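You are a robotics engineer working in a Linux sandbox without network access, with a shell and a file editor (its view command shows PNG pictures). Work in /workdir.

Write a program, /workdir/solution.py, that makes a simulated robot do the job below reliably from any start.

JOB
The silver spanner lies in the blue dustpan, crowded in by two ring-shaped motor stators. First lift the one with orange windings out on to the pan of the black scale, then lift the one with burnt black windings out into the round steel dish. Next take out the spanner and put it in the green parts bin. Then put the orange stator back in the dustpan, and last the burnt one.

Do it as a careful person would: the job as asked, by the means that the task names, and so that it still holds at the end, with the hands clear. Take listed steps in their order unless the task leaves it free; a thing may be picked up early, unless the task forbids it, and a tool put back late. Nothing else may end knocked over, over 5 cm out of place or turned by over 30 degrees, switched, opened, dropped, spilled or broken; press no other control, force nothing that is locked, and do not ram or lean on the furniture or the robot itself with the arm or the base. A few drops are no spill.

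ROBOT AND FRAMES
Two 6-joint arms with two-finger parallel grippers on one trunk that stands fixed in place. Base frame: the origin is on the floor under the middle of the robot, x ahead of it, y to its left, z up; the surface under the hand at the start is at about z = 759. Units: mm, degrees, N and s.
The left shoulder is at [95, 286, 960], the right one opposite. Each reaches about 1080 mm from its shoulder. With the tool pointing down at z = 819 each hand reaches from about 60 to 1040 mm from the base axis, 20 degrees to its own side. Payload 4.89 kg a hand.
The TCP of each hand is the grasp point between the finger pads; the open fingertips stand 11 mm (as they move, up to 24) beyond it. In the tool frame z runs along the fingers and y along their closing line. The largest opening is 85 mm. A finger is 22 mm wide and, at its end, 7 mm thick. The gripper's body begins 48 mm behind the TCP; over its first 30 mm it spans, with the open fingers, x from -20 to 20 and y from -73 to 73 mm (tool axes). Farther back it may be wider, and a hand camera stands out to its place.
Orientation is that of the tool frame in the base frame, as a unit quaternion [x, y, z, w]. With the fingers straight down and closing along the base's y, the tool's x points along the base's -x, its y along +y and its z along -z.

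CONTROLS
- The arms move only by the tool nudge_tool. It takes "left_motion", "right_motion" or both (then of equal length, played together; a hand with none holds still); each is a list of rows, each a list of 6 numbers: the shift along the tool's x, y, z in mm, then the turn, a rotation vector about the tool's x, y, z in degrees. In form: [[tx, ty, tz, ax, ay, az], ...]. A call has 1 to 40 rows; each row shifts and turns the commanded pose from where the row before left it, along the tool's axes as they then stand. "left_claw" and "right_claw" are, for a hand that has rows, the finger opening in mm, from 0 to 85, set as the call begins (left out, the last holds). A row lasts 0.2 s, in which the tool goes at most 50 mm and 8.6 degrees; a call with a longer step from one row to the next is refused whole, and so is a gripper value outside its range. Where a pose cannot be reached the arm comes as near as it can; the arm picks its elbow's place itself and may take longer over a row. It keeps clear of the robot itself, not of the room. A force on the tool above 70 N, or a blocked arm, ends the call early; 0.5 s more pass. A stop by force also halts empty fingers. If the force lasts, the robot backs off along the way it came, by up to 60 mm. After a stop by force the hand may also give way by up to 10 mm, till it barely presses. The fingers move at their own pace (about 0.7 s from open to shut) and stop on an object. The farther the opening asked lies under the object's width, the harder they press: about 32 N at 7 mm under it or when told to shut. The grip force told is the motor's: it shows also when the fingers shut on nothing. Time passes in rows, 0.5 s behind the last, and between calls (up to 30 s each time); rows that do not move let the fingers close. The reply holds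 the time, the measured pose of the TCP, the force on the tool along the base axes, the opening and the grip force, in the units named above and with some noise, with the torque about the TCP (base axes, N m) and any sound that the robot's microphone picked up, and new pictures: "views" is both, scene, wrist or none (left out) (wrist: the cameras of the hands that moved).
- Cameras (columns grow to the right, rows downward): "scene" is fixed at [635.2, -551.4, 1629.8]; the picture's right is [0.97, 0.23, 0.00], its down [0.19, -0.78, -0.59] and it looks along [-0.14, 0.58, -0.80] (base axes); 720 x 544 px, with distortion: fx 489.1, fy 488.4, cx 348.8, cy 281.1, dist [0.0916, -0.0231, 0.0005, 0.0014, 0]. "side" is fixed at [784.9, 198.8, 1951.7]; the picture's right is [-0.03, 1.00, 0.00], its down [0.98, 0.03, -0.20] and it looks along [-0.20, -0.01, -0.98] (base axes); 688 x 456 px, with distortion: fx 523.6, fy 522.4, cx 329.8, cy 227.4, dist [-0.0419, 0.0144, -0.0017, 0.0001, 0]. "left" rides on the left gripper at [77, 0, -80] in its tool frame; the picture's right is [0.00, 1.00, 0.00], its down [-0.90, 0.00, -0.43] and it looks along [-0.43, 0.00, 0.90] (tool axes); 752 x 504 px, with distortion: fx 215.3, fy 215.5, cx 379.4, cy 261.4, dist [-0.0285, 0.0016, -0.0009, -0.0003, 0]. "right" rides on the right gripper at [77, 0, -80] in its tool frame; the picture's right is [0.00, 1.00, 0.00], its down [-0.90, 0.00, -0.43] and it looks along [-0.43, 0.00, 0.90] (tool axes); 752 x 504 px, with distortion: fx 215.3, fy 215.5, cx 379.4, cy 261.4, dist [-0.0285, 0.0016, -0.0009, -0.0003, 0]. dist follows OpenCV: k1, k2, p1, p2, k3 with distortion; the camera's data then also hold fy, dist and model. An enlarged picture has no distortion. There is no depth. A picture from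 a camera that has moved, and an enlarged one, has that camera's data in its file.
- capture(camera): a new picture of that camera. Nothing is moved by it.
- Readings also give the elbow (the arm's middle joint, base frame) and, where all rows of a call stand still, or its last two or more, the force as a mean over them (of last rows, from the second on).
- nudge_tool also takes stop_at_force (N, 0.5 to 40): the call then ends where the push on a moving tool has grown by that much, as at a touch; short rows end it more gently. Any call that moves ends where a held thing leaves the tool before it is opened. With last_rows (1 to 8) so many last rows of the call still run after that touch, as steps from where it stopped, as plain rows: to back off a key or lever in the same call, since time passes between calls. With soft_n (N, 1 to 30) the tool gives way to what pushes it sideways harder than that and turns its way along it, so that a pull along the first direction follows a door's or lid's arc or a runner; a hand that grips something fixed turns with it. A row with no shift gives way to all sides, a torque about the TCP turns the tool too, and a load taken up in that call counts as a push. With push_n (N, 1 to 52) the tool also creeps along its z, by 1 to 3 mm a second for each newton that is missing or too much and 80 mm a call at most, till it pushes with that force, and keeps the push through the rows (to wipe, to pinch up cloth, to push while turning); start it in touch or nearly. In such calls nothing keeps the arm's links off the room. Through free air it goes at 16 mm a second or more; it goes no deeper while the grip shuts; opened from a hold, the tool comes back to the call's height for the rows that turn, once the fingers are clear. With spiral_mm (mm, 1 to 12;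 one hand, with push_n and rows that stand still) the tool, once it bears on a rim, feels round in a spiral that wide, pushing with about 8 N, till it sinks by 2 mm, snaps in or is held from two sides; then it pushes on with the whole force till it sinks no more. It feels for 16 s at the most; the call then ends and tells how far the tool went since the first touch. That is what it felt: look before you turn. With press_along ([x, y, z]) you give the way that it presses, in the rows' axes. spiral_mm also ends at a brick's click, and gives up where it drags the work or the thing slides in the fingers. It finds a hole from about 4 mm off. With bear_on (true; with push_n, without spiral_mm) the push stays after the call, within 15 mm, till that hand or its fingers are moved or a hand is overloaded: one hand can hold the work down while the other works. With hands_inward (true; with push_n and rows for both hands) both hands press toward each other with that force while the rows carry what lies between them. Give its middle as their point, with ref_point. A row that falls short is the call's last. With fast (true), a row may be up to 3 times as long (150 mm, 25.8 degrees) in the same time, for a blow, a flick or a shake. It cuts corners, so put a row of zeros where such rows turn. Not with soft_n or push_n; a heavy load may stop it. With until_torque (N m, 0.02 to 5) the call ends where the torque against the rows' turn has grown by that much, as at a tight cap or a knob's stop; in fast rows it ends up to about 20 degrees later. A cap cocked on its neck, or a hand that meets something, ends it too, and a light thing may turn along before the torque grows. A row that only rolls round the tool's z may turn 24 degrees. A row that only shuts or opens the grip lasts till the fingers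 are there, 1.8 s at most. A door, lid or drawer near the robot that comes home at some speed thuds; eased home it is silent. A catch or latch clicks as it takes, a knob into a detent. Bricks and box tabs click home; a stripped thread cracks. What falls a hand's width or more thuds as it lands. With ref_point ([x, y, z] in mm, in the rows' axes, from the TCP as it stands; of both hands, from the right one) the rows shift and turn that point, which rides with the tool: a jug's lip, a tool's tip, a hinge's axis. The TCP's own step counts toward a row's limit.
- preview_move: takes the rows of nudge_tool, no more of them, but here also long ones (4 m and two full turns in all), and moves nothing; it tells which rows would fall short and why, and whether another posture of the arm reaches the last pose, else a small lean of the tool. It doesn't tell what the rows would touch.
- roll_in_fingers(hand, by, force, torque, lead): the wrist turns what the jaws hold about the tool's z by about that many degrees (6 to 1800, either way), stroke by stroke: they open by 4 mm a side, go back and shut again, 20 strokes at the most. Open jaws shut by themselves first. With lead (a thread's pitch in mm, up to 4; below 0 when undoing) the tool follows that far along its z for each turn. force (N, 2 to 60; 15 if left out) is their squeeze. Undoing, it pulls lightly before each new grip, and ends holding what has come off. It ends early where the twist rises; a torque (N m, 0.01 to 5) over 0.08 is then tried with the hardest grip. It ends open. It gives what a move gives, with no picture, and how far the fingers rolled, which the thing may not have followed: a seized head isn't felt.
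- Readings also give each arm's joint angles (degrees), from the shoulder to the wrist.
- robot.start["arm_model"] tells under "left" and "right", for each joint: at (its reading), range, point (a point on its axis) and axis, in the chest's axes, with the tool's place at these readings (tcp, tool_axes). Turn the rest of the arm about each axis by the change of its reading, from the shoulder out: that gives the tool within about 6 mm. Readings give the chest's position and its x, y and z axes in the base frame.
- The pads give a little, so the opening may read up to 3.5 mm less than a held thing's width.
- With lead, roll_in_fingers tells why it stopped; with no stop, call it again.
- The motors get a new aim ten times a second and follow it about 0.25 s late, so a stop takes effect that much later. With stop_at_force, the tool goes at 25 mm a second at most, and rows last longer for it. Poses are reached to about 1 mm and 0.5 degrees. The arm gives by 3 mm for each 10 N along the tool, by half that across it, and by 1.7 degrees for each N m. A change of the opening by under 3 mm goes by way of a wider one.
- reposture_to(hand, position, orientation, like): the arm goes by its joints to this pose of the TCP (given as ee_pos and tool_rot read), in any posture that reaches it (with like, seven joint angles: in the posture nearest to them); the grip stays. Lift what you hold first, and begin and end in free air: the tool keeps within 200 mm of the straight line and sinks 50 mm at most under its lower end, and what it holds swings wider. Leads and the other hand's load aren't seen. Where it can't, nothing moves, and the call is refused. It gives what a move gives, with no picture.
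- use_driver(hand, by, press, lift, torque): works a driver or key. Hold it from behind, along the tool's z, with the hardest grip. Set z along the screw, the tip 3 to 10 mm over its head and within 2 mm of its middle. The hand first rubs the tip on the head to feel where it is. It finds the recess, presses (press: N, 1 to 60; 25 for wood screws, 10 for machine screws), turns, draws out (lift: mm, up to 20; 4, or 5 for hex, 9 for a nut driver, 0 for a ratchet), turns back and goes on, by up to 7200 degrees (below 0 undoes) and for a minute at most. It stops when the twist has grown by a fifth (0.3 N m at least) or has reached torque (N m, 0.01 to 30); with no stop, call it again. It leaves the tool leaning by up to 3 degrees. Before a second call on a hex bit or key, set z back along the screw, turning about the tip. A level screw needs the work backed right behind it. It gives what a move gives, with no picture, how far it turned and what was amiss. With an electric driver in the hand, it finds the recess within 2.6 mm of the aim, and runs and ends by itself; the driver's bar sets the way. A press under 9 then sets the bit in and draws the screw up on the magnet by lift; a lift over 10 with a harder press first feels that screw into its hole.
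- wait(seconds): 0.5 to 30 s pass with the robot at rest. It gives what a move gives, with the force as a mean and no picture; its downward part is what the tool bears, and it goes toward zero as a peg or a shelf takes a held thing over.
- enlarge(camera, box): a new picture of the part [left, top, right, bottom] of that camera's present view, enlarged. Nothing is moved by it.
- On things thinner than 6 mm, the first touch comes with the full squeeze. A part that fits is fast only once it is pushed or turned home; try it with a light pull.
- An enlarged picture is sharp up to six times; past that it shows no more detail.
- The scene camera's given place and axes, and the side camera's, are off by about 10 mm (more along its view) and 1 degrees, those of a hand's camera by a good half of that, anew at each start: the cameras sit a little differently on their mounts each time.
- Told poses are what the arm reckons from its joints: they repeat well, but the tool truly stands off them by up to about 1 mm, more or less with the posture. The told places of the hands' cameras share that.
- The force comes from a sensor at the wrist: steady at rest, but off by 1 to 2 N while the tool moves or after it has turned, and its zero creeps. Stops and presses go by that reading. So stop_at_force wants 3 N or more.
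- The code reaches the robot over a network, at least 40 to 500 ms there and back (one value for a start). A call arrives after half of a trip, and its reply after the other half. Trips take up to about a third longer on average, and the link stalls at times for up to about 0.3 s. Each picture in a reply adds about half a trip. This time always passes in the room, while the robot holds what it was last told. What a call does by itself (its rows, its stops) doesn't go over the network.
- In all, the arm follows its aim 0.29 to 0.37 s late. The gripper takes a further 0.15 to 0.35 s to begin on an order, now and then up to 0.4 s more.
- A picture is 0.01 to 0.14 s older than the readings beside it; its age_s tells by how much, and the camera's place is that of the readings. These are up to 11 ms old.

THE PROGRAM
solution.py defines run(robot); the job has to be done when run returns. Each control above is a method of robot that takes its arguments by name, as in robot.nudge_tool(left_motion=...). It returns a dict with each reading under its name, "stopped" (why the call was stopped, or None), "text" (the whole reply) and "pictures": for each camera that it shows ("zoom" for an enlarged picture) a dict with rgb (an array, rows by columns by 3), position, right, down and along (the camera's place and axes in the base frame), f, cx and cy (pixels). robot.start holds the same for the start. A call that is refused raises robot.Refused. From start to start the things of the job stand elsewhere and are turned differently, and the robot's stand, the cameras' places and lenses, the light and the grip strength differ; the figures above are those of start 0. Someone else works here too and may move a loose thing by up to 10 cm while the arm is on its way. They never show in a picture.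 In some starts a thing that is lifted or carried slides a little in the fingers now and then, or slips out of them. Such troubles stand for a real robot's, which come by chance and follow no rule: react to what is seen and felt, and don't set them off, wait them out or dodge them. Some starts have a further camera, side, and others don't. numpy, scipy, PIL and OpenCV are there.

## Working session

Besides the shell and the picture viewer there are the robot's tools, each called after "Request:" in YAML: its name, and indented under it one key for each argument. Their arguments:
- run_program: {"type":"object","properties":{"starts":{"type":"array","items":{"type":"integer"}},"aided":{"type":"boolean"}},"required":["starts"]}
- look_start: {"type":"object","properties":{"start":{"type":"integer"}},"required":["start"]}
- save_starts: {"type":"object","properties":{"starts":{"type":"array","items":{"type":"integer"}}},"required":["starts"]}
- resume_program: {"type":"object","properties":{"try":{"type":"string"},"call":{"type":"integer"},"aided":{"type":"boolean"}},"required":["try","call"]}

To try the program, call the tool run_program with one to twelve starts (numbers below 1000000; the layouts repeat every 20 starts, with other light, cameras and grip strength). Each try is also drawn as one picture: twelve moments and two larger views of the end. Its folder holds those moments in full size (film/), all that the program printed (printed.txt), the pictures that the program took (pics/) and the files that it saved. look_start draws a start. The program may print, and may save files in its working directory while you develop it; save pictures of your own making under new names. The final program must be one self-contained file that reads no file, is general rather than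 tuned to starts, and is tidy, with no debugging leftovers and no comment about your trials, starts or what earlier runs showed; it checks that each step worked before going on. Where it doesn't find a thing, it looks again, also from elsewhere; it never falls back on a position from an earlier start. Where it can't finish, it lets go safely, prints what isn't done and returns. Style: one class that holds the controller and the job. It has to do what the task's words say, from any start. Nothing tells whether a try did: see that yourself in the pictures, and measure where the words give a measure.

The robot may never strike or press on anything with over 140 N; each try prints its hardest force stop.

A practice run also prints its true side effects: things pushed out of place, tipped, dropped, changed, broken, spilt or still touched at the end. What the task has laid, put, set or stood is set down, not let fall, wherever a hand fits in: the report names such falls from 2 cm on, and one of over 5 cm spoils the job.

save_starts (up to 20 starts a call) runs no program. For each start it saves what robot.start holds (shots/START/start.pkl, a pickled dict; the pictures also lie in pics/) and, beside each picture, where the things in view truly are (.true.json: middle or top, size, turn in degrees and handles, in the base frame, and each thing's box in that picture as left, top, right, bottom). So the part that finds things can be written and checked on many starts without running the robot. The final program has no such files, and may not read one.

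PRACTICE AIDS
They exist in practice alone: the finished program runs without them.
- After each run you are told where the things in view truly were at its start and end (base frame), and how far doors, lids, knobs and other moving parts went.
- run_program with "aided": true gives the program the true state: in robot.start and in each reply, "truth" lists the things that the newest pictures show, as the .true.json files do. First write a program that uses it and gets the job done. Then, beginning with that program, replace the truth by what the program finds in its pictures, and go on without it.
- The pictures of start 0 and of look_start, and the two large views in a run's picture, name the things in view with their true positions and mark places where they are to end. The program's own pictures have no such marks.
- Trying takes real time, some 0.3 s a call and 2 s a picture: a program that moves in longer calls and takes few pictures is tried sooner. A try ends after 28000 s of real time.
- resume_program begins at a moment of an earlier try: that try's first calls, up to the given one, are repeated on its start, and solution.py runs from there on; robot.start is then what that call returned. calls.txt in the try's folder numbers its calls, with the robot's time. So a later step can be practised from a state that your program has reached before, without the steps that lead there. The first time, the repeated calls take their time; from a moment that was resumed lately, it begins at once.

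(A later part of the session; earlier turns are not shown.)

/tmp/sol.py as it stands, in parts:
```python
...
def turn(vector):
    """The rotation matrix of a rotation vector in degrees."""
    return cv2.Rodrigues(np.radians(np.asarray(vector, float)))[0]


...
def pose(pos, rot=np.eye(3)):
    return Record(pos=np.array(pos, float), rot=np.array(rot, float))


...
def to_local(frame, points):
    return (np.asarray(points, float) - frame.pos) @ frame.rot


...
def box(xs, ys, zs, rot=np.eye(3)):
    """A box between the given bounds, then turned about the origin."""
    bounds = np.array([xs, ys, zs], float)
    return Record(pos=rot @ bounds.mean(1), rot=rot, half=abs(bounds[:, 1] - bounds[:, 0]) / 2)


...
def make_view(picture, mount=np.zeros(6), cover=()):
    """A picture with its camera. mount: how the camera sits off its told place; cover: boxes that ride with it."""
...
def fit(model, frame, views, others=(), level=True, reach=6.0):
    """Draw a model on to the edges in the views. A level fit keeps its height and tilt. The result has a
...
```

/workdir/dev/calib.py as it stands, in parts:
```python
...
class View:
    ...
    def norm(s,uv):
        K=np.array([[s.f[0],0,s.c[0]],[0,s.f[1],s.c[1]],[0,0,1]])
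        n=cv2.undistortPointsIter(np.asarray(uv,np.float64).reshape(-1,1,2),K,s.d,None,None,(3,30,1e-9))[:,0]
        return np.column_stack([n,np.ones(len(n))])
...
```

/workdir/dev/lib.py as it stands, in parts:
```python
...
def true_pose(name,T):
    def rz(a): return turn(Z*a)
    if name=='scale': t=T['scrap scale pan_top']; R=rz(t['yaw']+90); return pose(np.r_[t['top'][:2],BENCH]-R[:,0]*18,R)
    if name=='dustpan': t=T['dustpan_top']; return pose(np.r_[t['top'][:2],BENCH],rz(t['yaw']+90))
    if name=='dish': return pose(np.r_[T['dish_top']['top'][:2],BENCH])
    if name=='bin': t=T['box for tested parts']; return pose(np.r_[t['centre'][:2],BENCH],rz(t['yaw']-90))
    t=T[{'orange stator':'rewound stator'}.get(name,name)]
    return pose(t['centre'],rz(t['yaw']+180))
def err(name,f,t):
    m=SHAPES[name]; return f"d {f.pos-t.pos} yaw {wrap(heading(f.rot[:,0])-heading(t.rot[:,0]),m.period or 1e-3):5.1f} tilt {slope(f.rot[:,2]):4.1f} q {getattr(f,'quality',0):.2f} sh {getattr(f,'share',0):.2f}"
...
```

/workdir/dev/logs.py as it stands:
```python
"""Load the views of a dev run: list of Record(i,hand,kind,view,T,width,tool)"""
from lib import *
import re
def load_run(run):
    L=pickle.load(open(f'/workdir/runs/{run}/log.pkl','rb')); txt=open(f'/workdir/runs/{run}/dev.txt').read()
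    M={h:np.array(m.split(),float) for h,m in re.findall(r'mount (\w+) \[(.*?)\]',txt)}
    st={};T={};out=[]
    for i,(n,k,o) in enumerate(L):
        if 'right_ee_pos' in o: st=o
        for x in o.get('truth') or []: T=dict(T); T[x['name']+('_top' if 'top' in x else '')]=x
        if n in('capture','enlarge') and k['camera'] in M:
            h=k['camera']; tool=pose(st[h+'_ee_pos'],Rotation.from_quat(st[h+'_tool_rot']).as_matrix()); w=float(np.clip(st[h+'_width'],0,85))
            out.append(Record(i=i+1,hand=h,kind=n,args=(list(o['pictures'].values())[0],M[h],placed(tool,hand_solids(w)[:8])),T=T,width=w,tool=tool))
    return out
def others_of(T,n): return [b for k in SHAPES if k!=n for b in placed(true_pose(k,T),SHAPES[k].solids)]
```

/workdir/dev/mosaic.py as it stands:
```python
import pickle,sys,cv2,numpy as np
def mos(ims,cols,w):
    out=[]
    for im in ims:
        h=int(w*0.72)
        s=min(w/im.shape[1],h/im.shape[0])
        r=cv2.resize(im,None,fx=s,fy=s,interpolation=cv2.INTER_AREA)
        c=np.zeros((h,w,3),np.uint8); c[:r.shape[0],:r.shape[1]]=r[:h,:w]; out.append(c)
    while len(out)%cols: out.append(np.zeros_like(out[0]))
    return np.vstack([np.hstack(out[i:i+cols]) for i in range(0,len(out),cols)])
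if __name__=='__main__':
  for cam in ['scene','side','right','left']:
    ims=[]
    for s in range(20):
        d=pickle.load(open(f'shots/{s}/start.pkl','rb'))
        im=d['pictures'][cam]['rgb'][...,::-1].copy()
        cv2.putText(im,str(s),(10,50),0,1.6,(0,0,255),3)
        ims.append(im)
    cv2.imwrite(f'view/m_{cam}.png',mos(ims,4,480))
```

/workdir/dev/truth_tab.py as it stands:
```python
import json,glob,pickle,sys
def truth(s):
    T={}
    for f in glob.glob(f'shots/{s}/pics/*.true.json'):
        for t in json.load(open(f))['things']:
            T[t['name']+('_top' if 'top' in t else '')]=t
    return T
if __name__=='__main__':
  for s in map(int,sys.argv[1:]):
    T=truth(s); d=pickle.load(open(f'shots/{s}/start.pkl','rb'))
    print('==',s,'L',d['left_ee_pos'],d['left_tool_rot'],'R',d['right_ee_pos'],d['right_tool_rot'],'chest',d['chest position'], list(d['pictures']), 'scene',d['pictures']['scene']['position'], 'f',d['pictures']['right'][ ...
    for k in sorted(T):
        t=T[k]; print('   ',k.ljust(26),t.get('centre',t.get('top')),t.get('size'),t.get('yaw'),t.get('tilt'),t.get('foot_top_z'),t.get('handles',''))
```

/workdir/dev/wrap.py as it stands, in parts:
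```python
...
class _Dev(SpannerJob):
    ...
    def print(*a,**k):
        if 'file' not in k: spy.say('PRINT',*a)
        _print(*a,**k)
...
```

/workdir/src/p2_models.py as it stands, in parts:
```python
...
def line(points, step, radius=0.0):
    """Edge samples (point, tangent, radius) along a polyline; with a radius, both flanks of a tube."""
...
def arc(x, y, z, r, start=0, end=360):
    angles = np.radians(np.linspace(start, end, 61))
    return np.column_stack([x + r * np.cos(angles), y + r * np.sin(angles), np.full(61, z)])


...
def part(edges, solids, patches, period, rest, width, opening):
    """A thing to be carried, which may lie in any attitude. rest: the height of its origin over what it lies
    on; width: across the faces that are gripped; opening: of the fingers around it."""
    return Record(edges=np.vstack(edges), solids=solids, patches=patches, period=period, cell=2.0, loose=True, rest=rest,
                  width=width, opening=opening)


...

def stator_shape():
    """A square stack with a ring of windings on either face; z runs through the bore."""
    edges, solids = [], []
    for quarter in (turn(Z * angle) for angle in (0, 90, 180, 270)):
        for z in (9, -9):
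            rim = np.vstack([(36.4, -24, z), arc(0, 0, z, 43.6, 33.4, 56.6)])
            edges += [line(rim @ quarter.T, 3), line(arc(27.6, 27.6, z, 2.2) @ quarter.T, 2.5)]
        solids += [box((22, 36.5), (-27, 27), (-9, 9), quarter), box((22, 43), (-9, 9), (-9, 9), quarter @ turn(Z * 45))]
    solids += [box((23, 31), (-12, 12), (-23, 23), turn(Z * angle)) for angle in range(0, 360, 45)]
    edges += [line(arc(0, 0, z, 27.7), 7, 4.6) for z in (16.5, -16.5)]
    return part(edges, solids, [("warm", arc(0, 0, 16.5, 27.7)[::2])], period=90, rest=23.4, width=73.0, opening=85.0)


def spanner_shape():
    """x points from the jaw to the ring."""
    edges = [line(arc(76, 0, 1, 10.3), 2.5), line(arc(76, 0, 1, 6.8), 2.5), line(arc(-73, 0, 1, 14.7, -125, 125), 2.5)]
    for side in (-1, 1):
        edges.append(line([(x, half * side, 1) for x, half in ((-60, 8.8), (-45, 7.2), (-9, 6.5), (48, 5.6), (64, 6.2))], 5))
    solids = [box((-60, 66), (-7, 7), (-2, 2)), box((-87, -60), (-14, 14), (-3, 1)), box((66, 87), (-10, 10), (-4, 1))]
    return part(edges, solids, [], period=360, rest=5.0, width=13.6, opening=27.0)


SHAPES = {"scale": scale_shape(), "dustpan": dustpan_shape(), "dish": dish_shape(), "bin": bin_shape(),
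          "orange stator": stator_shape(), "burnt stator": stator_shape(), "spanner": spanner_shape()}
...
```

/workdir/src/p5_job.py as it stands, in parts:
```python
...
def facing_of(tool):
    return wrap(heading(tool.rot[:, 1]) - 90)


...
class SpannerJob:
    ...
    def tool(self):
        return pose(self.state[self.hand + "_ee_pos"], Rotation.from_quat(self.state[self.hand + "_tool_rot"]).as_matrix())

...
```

```bash
cd /workdir && python - <<'E'
s=open('src/p2_models.py').read()
a=s.index('def stator_shape'); b=s.index('def spanner_shape')
s=s[:a]+'''def stator_shape():
    """A square stack with a ring of windings on either face; z runs up through the bore. Only the upper
    face's edges are drawn: the lower ones are faint and would be taken for them."""
    edges, solids = [line(arc(0, 0, 19, 27.3), 5, 4.4)], []
    for quarter in (turn(Z * angle) for angle in (0, 90, 180, 270)):
        rim = np.vstack([(36.5, -24, 7), arc(0, 0, 7, 43.8, 33.6, 56.4)])
        edges += [line(rim @ quarter.T, 2.5), line(arc(27.8, 27.8, 7, 2.2) @ quarter.T, 2)]
        solids += [box((22, 36.5), (-27, 27), (-7, 7), quarter), box((22, 43), (-9, 9), (-7, 7), quarter @ turn(Z * 45))]
    solids += [box((23, 31), (-12, 12), (-23, 23), turn(Z * angle)) for angle in range(0, 360, 45)]
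    return part(edges, solids, [("warm", arc(0, 0, 20, 27.3)[::2])], period=90, rest=23.4, width=73.0, opening=85.0)


'''+s[b:]
open('src/p2_models.py','w').write(s)
E
cat > /tmp/t9.py <<'E'
import sys; sys.path.insert(0,'dev')
from logs import *
rng=np.random.default_rng(0)
for run in('007_start100','007_start107'):
    D=[d for d in load_run(run) if d.kind=='enlarge' and d.width>80]
    k=0
    for a,b in zip(D,D[1:]):
        if b.i-a.i!=3 or np.linalg.norm(a.tool.pos-b.tool.pos)<85 or abs(a.tool.pos[2]-b.tool.pos[2])>3: continue
        k+=1
        if k>9: break
        V=[make_view(*a.args),make_view(*b.args)]; mid=(a.tool.pos+b.tool.pos)/2
        n=min(('orange stator','burnt stator','spanner'),key=lambda n:np.linalg.norm((true_pose(n,a.T).pos-mid-[20,0,0])[:2]))
        m=SHAPES[n]; t=true_pose(n,a.T); o=others_of(a.T,n)
        f=fit(m,t,V,o,True,6); g=fit(m,t,V,o,False,6)
        good=0; bad=[]
        for _ in range(12):
            s=pose(t.pos+rng.normal(0,[2,2,8]),turn(rng.normal(0,[10,10,4]))@t.rot) ; s.pos[:2]+=(s.pos[2]-t.pos[2])*(V[0].pos+V[1].pos-2*t.pos)[:2]/(2*V[0].pos[2]-2*t.pos[2])
            h=fit(m,s,V,o,False,6)
            if np.linalg.norm(h.pos-g.pos)<2.5: good+=1
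            else: bad.append(round(h.quality,2))
        print(a.i,a.hand[0],n[:6],err(n,f,t),'|',err(n,g,t),good,sorted(bad)[::-1][:4])
E
python /tmp/t9.py
```

```text
30 r orange d [-0.55  0.39  0.  ] yaw   0.0 tilt  0.0 q 0.73 sh 0.94 | d [-0.2   0.33 -0.9 ] yaw  -0.0 tilt  0.5 q 0.76 sh 0.94 10 [0.41, 0.35]
49 r orange d [-0.56  0.1   0.  ] yaw   0.3 tilt  0.0 q 0.74 sh 0.93 | d [-0.44  0.1  -0.25] yaw   0.3 tilt  0.4 q 0.75 sh 0.93 12 []
60 l burnt  d [ 0.3  -0.11  0.  ] yaw   0.0 tilt  0.0 q 0.71 sh 0.94 | d [ 0.87  0.45 -3.54] yaw   0.2 tilt  3.6 q 0.68 sh 0.94 3 [0.74, 0.73, 0.73, 0.63]
81 l burnt  d [-2.24  0.15  0.  ] yaw  -0.2 tilt  0.0 q 0.57 sh 0.94 | d [ 0.1   0.31 -2.54] yaw  -0.2 tilt  8.3 q 0.65 sh 1.00 5 [0.59, 0.58, 0.49, 0.47]
100 l burnt  d [-2.31  0.14  0.  ] yaw  -0.4 tilt  0.0 q 0.58 sh 0.94 | d [-0.57  0.25 -0.81] yaw  -0.9 tilt  6.4 q 0.64 sh 1.00 8 [0.6, 0.59, 0.45, 0.42]
119 l burnt  d [-2.28 -0.2   0.  ] yaw  -1.0 tilt  0.0 q 0.57 sh 0.94 | d [-0.33 -0.03 -1.37] yaw  -1.1 tilt  6.9 q 0.64 sh 1.00 9 [0.48, 0.43, 0.42]
138 l burnt  d [-1.8  -0.38  0.  ] yaw   0.6 tilt  0.0 q 0.57 sh 0.94 | d [ 0.29 -0.3  -1.8 ] yaw   0.1 tilt  7.6 q 0.65 sh 1.00 12 []
157 l burnt  d [-1.92  0.18  0.  ] yaw  -0.8 tilt  0.0 q 0.56 sh 0.94 | d [-0.08  0.38 -1.66] yaw  -0.8 tilt  6.3 q 0.64 sh 1.00 8 [0.64, 0.59, 0.47, 0.45]
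167 l spanne d [-0.49  0.11  0.  ] yaw  -1.1 tilt  0.0 q 0.72 sh 1.00 | d [-1.26 -0.65  1.42] yaw  -0.7 tilt 11.9 q 0.73 sh 1.00 4 [0.86, 0.72, 0.7, 0.69]
31 l orange d [-0.16  2.44  0.  ] yaw  -0.0 tilt  0.0 q 0.77 sh 0.94 | d [-0.45  2.43  0.96] yaw  -0.1 tilt  0.7 q 0.77 sh 0.94 11 [0.62]
51 r orange d [0.01 1.9  0.  ] yaw   0.1 tilt  0.0 q 0.75 sh 0.94 | d [-0.06  1.91  0.14] yaw   0.1 tilt  0.4 q 0.75 sh 0.94 9 [0.69, 0.65, 0.5]
62 l burnt  d [-0.25  2.24  0.  ] yaw  -0.0 tilt  0.0 q 0.71 sh 0.94 | d [ 0.29  2.8  -2.13] yaw   0.2 tilt  2.8 q 0.63 sh 0.95 3 [0.7, 0.7, 0.7, 0.7]
81 l burnt  d [-0.6   2.66  0.  ] yaw  -0.5 tilt  0.0 q 0.71 sh 0.94 | d [-0.95  2.49  0.13] yaw   0.3 tilt  3.7 q 0.63 sh 0.99 8 [0.58, 0.58, 0.57, 0.45]
91 l spanne d [-0.66  2.95  0.  ] yaw  -1.1 tilt  0.0 q 0.73 sh 0.95 | d [-1.9   2.14  3.45] yaw  -0.8 tilt  7.1 q 0.72 sh 0.96 7 [0.72, 0.72, 0.67, 0.67]
112 l spanne d [-1.14  2.76  0.  ] yaw   0.6 tilt  0.0 q 0.66 sh 1.00 | d [-0.78  3.37 -0.52] yaw   0.4 tilt 19.2 q 0.75 sh 1.00 9 [0.67, 0.63, 0.47]
123 r orange d [-0.05  2.03  0.  ] yaw   0.1 tilt  0.0 q 0.76 sh 0.94 | d [ 0.08  2.05 -0.47] yaw   0.1 tilt  0.2 q 0.77 sh 0.94 11 [0.45]
143 l orange d [0.06 2.84 0.  ] yaw  -0.1 tilt  0.0 q 0.76 sh 0.94 | d [0.02 2.83 0.32] yaw  -0.1 tilt  0.7 q 0.77 sh 0.94 11 [0.69]
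146 l orange d [0.36 2.83 0.  ] yaw  -0.1 tilt  0.0 q 0.78 sh 0.94 | d [-1.11  2.11 -0.67] yaw  -0.6 tilt  6.2 q 0.66 sh 0.91 7 [0.72, 0.63, 0.48, 0.45]
```

```bash
cd /workdir && cat > dev/t_grip.py <<'E'
import sys; sys.path.insert(0,'dev')
from lib import *
for run in sys.argv[1:]:
    L=pickle.load(open(f'runs/{run}/log.pkl','rb')); T={}; out=[]
    for i,(n,k,o) in enumerate(L):
        P=dict(T)
        for x in o.get('truth') or []: T[x['name']+('_top' if 'top' in x else '')]=x
        for h in('left','right'):
            if k.get(h+'_claw')==0:
                tool=pose(o[h+'_ee_pos'],Rotation.from_quat(o[h+'_tool_rot']).as_matrix())
                n=min(('rewound stator','burnt stator','spanner'),key=lambda n:np.linalg.norm(T[n]['centre'][:2]-tool.pos[:2]))
                out.append(f"{h[0]}{facing_of(tool):.0f} {n[:2]} {to_local(tool,P[n]['centre'])[1]:.1f}>{to_local(tool,T[n]['centre'])[1]:.1f}")
    print(run,' | '.join(out[:9]))
E
python dev/t_grip.py 007_start100 007_start107; grep -E "find (dustpan|scale|dish|bin)" runs/007_start107/dev.txt | cut -c1-120 | head -24
```

```text
007_start100 r-0 re 0.5>-0.5 | l-1 bu -0.2>-0.2 | l-89 bu -0.5>0.5 | l89 bu -1.1>-1.1 | l-88 bu -0.5>0.5 | l89 bu -0.2>-0.2 | l-90 sp 0.0>1.0 | r-1 re -0.2>-0.2 | l88 bu -0.7>-0.7
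007_start107 l-0 re -2.4>-0.4 | l-0 bu -3.7>-0.7 | l89 sp -2.8>-0.8 | r-0 re -0.9>0.1 | l-2 bu -2.4>-1.4 | l-2 bu -3.6>-0.6 | l-1 bu -3.1>-0.1 | l-2 bu -3.9>-0.9 | l-2 bu -4.5>-0.5
[  1    0.0] find dustpan n1  OK q 0.63 sh 0.92 rival 0.41 tried 4 err [-8.7  0.5  0. ] yaw -0.1 tilt 0 BAD 0.8s
[ 23   43.1] find scale n4  OK q 0.78 sh 1.00 rival 0.48 tried 16 err [-1.4  1.9  0. ] yaw -0.1 tilt 0 1.9s
[ 23   43.1] find dustpan n4  OK q 0.75 sh 0.78 rival 0.00 tried 1 err [-1.1  1.   0. ] yaw -0.6 tilt 0 0.0s
[ 23   43.1] find dish n4  OK q 0.75 sh 0.82 rival 0.23 tried 16 err [1.5 2.5 0. ] yaw 0.0 tilt 0 1.2s
[ 23   43.1] find bin n4  OK q 0.71 sh 0.55 rival 0.41 tried 16 err [1.  3.7 0. ] yaw 1.2 tilt 0 2.3s
[ 27   61.3] find dustpan n2  OK q 0.74 sh 0.62 rival 0.00 tried 1 err [ 0.1 -0.4  0. ] yaw -0.5 tilt 0 0.1s
[ 27   61.3] find scale n2  OK q 0.63 sh 0.95 rival 0.00 tried 1 err [0.1 0.4 0. ] yaw -0.7 tilt 0 0.0s
[ 34   72.3] find dustpan n2  OK q 0.86 sh 0.93 rival 0.00 tried 1 err [-0.5  1.9  0. ] yaw -0.3 tilt 0 0.1s
[ 34   72.3] find scale n2  OK q 0.86 sh 1.00 rival 0.00 tried 1 err [-1.5  2.6  0. ] yaw -0.0 tilt 0 0.1s
[ 34   72.3] find dish n2  OK q 0.78 sh 0.84 rival 0.00 tried 1 err [0.2 3.1 0. ] yaw 0.0 tilt 0 0.1s
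[ 43   89.6] find scale n1  OK q 0.80 sh 0.75 rival 0.00 tried 1 err [-0.4  1.9  0. ] yaw -0.2 tilt 0 0.0s
[ 54  109.6] find dustpan n2  OK q 0.73 sh 0.69 rival 0.00 tried 1 err [ 0.  -0.2  0. ] yaw -0.4 tilt 0 0.0s
[ 54  109.6] find scale n2  OK q 0.64 sh 0.98 rival 0.00 tried 1 err [-0.4  0.3  0. ] yaw -0.8 tilt 0 0.1s
[ 59  120.2] find dustpan n2  OK q 0.93 sh 0.81 rival 0.00 tried 1 err [-1.8  2.1  0. ] yaw -0.5 tilt 0 0.1s
[ 59  120.2] find bin n2  OK q 0.74 sh 0.48 rival 0.00 tried 1 err [0.  2.8 0. ] yaw 0.4 tilt 0 0.1s
[ 59  120.2] find dish n2  OK q 0.59 sh 0.96 rival 0.00 tried 1 err [-0.9  1.8  0. ] yaw 0.0 tilt 0 0.0s
[ 65  126.1] find dustpan n2  OK q 0.82 sh 0.77 rival 0.00 tried 1 err [-1.1  1.2  0. ] yaw -0.4 tilt 0 0.0s
[ 65  126.1] find scale n2  OK q 0.89 sh 0.93 rival 0.00 tried 1 err [-1.3  1.9  0. ] yaw -0.1 tilt 0 0.0s
[ 65  126.1] find dish n2  OK q 0.80 sh 0.81 rival 0.00 tried 1 err [0.4 4.  0. ] yaw 0.0 tilt 0 0.0s
[ 74  144.1] find dish n1  OK q 0.81 sh 0.54 rival 0.00 tried 1 err [-1.8  2.4  0. ] yaw 0.0 tilt 0 0.0s
[ 84  159.0] find dustpan n2  OK q 0.93 sh 0.84 rival 0.00 tried 1 err [-1.8  2.1  0. ] yaw -0.5 tilt 0 0.1s
[ 84  159.0] find dish n2  OK q 0.55 sh 0.96 rival 0.24 tried 9 err [-1.1  1.7  0. ] yaw 0.0 tilt 0 0.5s
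[ 84  159.0] find bin n2  OK q 0.73 sh 0.49 rival 0.00 tried 1 err [-0.1  2.9  0. ] yaw 0.4 tilt 0 0.1s
[ 88  164.8] find dish n2  OK q 0.73 sh 0.73 rival 0.00 tried 1 err [-1.6 -0.6  0. ] yaw 0.0 tilt 0 0.0s
```

```bash
cd /workdir; ls; ls dev src runs; wc -l src/*; cat dev/build.sh
```

```text
dev
pics
runs
shots
solution.py
src
start0
view
dev:
aided1.py
base.py
baseq.py
build.sh
cal2.py
calib.py
lib.py
logs.py
meas.py
mosaic.py
t_grip.py
t_plan.py
truth_tab.py
wrap.py

runs:
002_start0
003_start0
004_start1
004_start13
004_start19
004_start2
004_start4
004_start6
004_start7
004_start9
005_start0
006_start0
007_start100
007_start107

src:
p1_geom.py
p2_models.py
p3_vision.py
p4_calib.py
p5_job.py
  111 src/p1_geom.py
  140 src/p2_models.py
  188 src/p3_vision.py
   54 src/p4_calib.py
  582 src/p5_job.py
 1075 total
#!/bin/bash
# build.sh [final|dev] [extra file]
cd /workdir; cat src/p*.py > /tmp/sol.py
if [ "$1" != final ]; then cat dev/wrap.py $2 >> /tmp/sol.py; fi
python -m py_compile /tmp/sol.py && cp /tmp/sol.py solution.py && wc -l solution.py
```

```bash
cd /workdir; cat src/p1* src/p2*
```

```text
"""Clear a spanner out of a dustpan from between two motor stators, and put the stators back.

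Every thing is found by laying a wire model of its edges over pictures from the hand cameras.
The same models, as sets of boxes, keep the hands clear of the things. Units: mm, degrees, N.
"""
import itertools
from types import SimpleNamespace as Record

import cv2
import numpy as np
from scipy import fft, ndimage
from scipy.optimize import least_squares
from scipy.spatial.transform import Rotation

BENCH = 759.0
X, Y, Z = np.eye(3)
FINGERS_DOWN = np.diag([-1.0, 1.0, -1.0])


# ---------------------------------------------------------------- geometry

def unit(v):
    return v / np.maximum(np.linalg.norm(v, axis=-1, keepdims=True), 1e-9)


def wrap(angle, period=360.0):
    return (angle + period / 2) % period - period / 2


def turn(vector):
    """The rotation matrix of a rotation vector in degrees."""
    return cv2.Rodrigues(np.radians(np.asarray(vector, float)))[0]


def turn_vector(rot):
    return Rotation.from_matrix(rot).as_rotvec(degrees=True)


def heading(v):
    return float(np.degrees(np.arctan2(v[1], v[0])))


def slope(axis):
    """The angle between an axis and the vertical."""
    return float(np.degrees(np.arccos(min(1.0, abs(axis[2])))))


def pose(pos, rot=np.eye(3)):
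    return Record(pos=np.array(pos, float), rot=np.array(rot, float))


def to_world(frame, points):
    return frame.pos + np.asarray(points, float) @ frame.rot.T


def to_local(frame, points):
    return (np.asarray(points, float) - frame.pos) @ frame.rot


def compose(frame, inner):
    return pose(to_world(frame, inner.pos), frame.rot @ inner.rot)


def relative(frame, other):
    return pose(to_local(frame, other.pos), frame.rot.T @ other.rot)


def shifted(frame, offset):
    return pose(frame.pos + offset, frame.rot)


def box(xs, ys, zs, rot=np.eye(3)):
    """A box between the given bounds, then turned about the origin."""
    bounds = np.array([xs, ys, zs], float)
    return Record(pos=rot @ bounds.mean(1), rot=rot, half=abs(bounds[:, 1] - bounds[:, 0]) / 2)


def placed(frame, boxes):
    return [Record(half=b.half, **vars(compose(frame, b))) for b in boxes]


def corners(b):
    return to_world(b, np.array(list(itertools.product((-1, 1), repeat=3))) * b.half)


def distance_to(boxes, points):
    """The least signed distance from any of the points to any of the boxes."""
    least = np.inf
    centre = points.mean(0)
    radius = np.linalg.norm(points - centre, axis=1).max()
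    for b in boxes:
        if np.linalg.norm(np.maximum(abs(to_local(b, centre)) - b.half, 0)) - radius < least:
            excess = abs(to_local(b, points)) - b.half
            least = min(least, (np.linalg.norm(np.maximum(excess, 0), axis=1) + np.minimum(excess.max(1), 0)).min())
    return float(least)


def hidden_by(boxes, eye, points, skin=4.0):
    """Which points have one of the boxes between them and the eye."""
    hidden = np.zeros(len(points), bool)
    end = 1 - skin / np.linalg.norm(points - eye, axis=1)
    for b in boxes:
        start = to_local(b, eye)
        rays = to_local(b, points) - start
        rays[abs(rays) < 1e-9] = 1e-9
        core = np.maximum(b.half - 1.0, 0.3)
        first, second = (-core - start) / rays, (core - start) / rays
        enter, leave = np.minimum(first, second).max(1), np.maximum(first, second).min(1)
        hidden |= (enter < leave) & (enter < end) & (leave > 0)
    return hidden


# ---------------------------------------------------------------- shapes of the things and of the hand

def line(points, step, radius=0.0):
    """Edge samples (point, tangent, radius) along a polyline; with a radius, both flanks of a tube."""
    points = np.array(points, float)
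    along = np.r_[0, np.cumsum(np.linalg.norm(np.diff(points, axis=0), axis=1))]
    count = max(1, round(along[-1] / step))
    at = (np.arange(count) + 0.5) * along[-1] / count
    piece = np.searchsorted(along, at) - 1
    tangents = unit(points[piece + 1] - points[piece])
    samples = points[piece] + tangents * (at - along[piece])[:, None]
    return np.vstack([np.column_stack([samples, tangents, np.full(count, r)]) for r in {radius, -radius}])


def arc(x, y, z, r, start=0, end=360):
    angles = np.radians(np.linspace(start, end, 61))
    return np.column_stack([x + r * np.cos(angles), y + r * np.sin(angles), np.full(61, z)])


def rectangle(x0, x1, y0, y1, z):
    return [(x0, y0, z), (x1, y0, z), (x1, y1, z), (x0, y1, z), (x0, y0, z)]


def grid(xs, ys, z):
    return np.array([(x, y, z) for x in xs for y in ys], float)


def holder(edges, solids, patches, period, cell, middle, room, seat_turn):
    """A thing that stands on the bench and takes others in. edges: what shows as lines; solids: boxes, the
    floor first; patches: (colour, points); period: the turn after which it looks the same; cell: the grain at
    which to search for it; middle, room: where a thing's middle is in it, and by how much it may be off in x
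    and y; seat_turn: a thing may be set in it turned by any multiple of this."""
    return Record(edges=np.vstack(edges), solids=solids, patches=patches, period=period, cell=cell, loose=False, rest=0.0,
                  middle=np.array(middle, float), room=np.array(room, float), seat_turn=seat_turn)


def part(edges, solids, patches, period, rest, width, opening):
    """A thing to be carried, which may lie in any attitude. rest: the height of its origin over what it lies
    on; width: across the faces that are gripped; opening: of the fingers around it."""
    return Record(edges=np.vstack(edges), solids=solids, patches=patches, period=period, cell=2.0, loose=True, rest=rest,
                  width=width, opening=opening)


def scale_shape():
    """x points away from the display."""
    outline = np.vstack([arc(88 * sx, 63 * sy, 18, 22, a, a + 90)
                         for sx, sy, a in ((1, 1, 0), (-1, 1, 90), (-1, -1, 180), (1, -1, 270))])
    return holder([line(np.vstack([outline, outline[:1]]), 7), line(rectangle(-98, -73, -30, 30, 18), 4)],
                  [box((-110, 110), (-85, 85), (0, 18))], [("dark", grid(range(-55, 100, 25), range(-70, 71, 28), 18))],
                  period=360, cell=4.0, middle=(18, 0, 18), room=(28, 28), seat_turn=90)


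def dustpan_shape():
    """y points along the handle; the origin is the middle of the floor."""
    edges = [line([(-122, 83, 48), (122, 83, 48)], 7), line([(-120, -133, 1), (120, -133, 1)], 7),
             line([(-120, -89, 3), (120, -89, 3)], 7), line([(0, 95, 42), (0, 200, 52)], 7, 11.5)]
    solids = [box((-122, 122), (-133, 83), (0, 3)), box((-123, 123), (74, 84), (0, 48)),
              box((-13, 13), (84, 150), (0, 60)), box((-13, 13), (150, 210), (0, 64))]
    for side in (-1, 1):
        edges.append(line([(122 * side, 83, 48), (122 * side, 31, 48), (121 * side, -125, 4)], 7))
        solids += [box((119 * side, 123 * side), (y0, y1), (0, top))
                   for y0, y1, top in ((0, 83, 48), (-45, 0, 37), (-90, -45, 24), (-125, -90, 12))]
    blue = np.vstack([grid(range(-100, 101, 40), (-70, -50, 55), 3), grid((0,), range(100, 200, 10), 48)])
    return holder(edges, solids, [("blue", blue), ("dark", grid(range(-100, 101, 20), (-110,), 1))],
                  period=360, cell=5.0, middle=(0, 0, 3), room=(85, 46), seat_turn=90)


def dish_shape():
    solids = [box((-45, 45), (-45, 45), (0, 13.5))]
    for spoke in (turn(Z * angle) for angle in range(0, 360, 20)):
        solids += [box((68, 75), (-13, 13), (28, 42), spoke), box((62, 72), (-12, 12), (0, 28), spoke)]
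    return holder([line(arc(0, 0, 41, 73.7), 5), line(arc(0, 0, 14, 62), 7)], solids, [],
                  period=0, cell=3.0, middle=(0, 0, 13.5), room=(28, 28), seat_turn=15)


def bin_shape():
    """x points to the low, open end."""
    edges = [line([(115, -74, 124), (-116, -74, 124), (-116, 74, 124), (115, 74, 124)], 8),
             line(rectangle(-113, 113, -69, 69, 2), 10), line([(118, -70, 62), (118, 70, 62)], 10)]
    solids = [box((-113, 113), (-69, 69), (0, 3)), box((-117, -110), (-75, 75), (0, 125)), box((111, 119), (-72, 72), (0, 62))]
    for side in (-1, 1):
        edges += [line([(113 * end, 69 * side, 0), (116 * end, 74 * side, 124)], 10) for end in (-1, 1)]
        solids += [box((-117, 117), (68 * side, 73 * side), (0, 70)), box((-117, 117), (71 * side, 75 * side), (70, 125))]
    return holder(edges, solids, [("green", grid(range(-90, 91, 36), (-45, 0, 45), 58))],
                  period=360, cell=5.0, middle=(0, 0, 3), room=(95, 64), seat_turn=180)


def stator_shape():
    """A square stack with a ring of windings on either face; z runs up through the bore. Only the upper
    face's edges are drawn: the lower ones are faint and would be taken for them."""
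    edges, solids = [line(arc(0, 0, 19, 27.3), 5, 4.4)], []
    for quarter in (turn(Z * angle) for angle in (0, 90, 180, 270)):
        rim = np.vstack([(36.5, -24, 7), arc(0, 0, 7, 43.8, 33.6, 56.4)])
        edges += [line(rim @ quarter.T, 2.5), line(arc(27.8, 27.8, 7, 2.2) @ quarter.T, 2)]
        solids += [box((22, 36.5), (-27, 27), (-7, 7), quarter), box((22, 43), (-9, 9), (-7, 7), quarter @ turn(Z * 45))]
    solids += [box((23, 31), (-12, 12), (-23, 23), turn(Z * angle)) for angle in range(0, 360, 45)]
    return part(edges, solids, [("warm", arc(0, 0, 20, 27.3)[::2])], period=90, rest=23.4, width=73.0, opening=85.0)


def spanner_shape():
    """x points from the jaw to the ring."""
    edges = [line(arc(76, 0, 1, 10.3), 2.5), line(arc(76, 0, 1, 6.8), 2.5), line(arc(-73, 0, 1, 14.7, -125, 125), 2.5)]
    for side in (-1, 1):
        edges.append(line([(x, half * side, 1) for x, half in ((-60, 8.8), (-45, 7.2), (-9, 6.5), (48, 5.6), (64, 6.2))], 5))
    solids = [box((-60, 66), (-7, 7), (-2, 2)), box((-87, -60), (-14, 14), (-3, 1)), box((66, 87), (-10, 10), (-4, 1))]
    return part(edges, solids, [], period=360, rest=5.0, width=13.6, opening=27.0)


SHAPES = {"scale": scale_shape(), "dustpan": dustpan_shape(), "dish": dish_shape(), "bin": bin_shape(),
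          "orange stator": stator_shape(), "burnt stator": stator_shape(), "spanner": spanner_shape()}


def fingertip(opening):
    """How far the fingertips stand beyond the TCP: they swing forward as they close."""
    link = 57.2
    return 24.0 - link + np.sqrt(link ** 2 - (opening / 2 - 6) ** 2)


def hand_solids(opening):
    """The fingers (first eight boxes), the gripper's body and its camera, in the tool frame."""
    tip, gap = fingertip(opening), opening / 2
    boxes = []
    for side in (-1, 1):
        boxes += [box((-11, 11), (gap * side, (gap + 7) * side), (tip - 37, tip)),
                  box((-11, 11), (gap * side, (gap + 14) * side), (tip - 40, tip - 6)),
                  box((-19, 19), (gap * 0.8 * side, (gap + 20 + 0.12 * opening) * side), (tip - 62, tip - 38)),
                  box((-19, 19), (0, (62 + 0.12 * opening) * side), (-95, tip - 62))]
    return boxes + [box((-34, 34), (-38, 38), (-290, -92)), box((-55, -30), (-17, 17), (-120, -80)),
                    box((30, 96), (-15, 15), (-130, -82))]


def surface_points(boxes, step=11.0):
    """Points along the edges and across the faces of boxes."""
    points = []
    for b in boxes:
        cells = np.array(list(itertools.product(*(np.linspace(-1, 1, 2 + min(int(2 * h / step), 5)) for h in b.half))))
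        points.append(to_world(b, cells[abs(cells).max(1) == 1] * b.half))
    return np.vstack(points)
```

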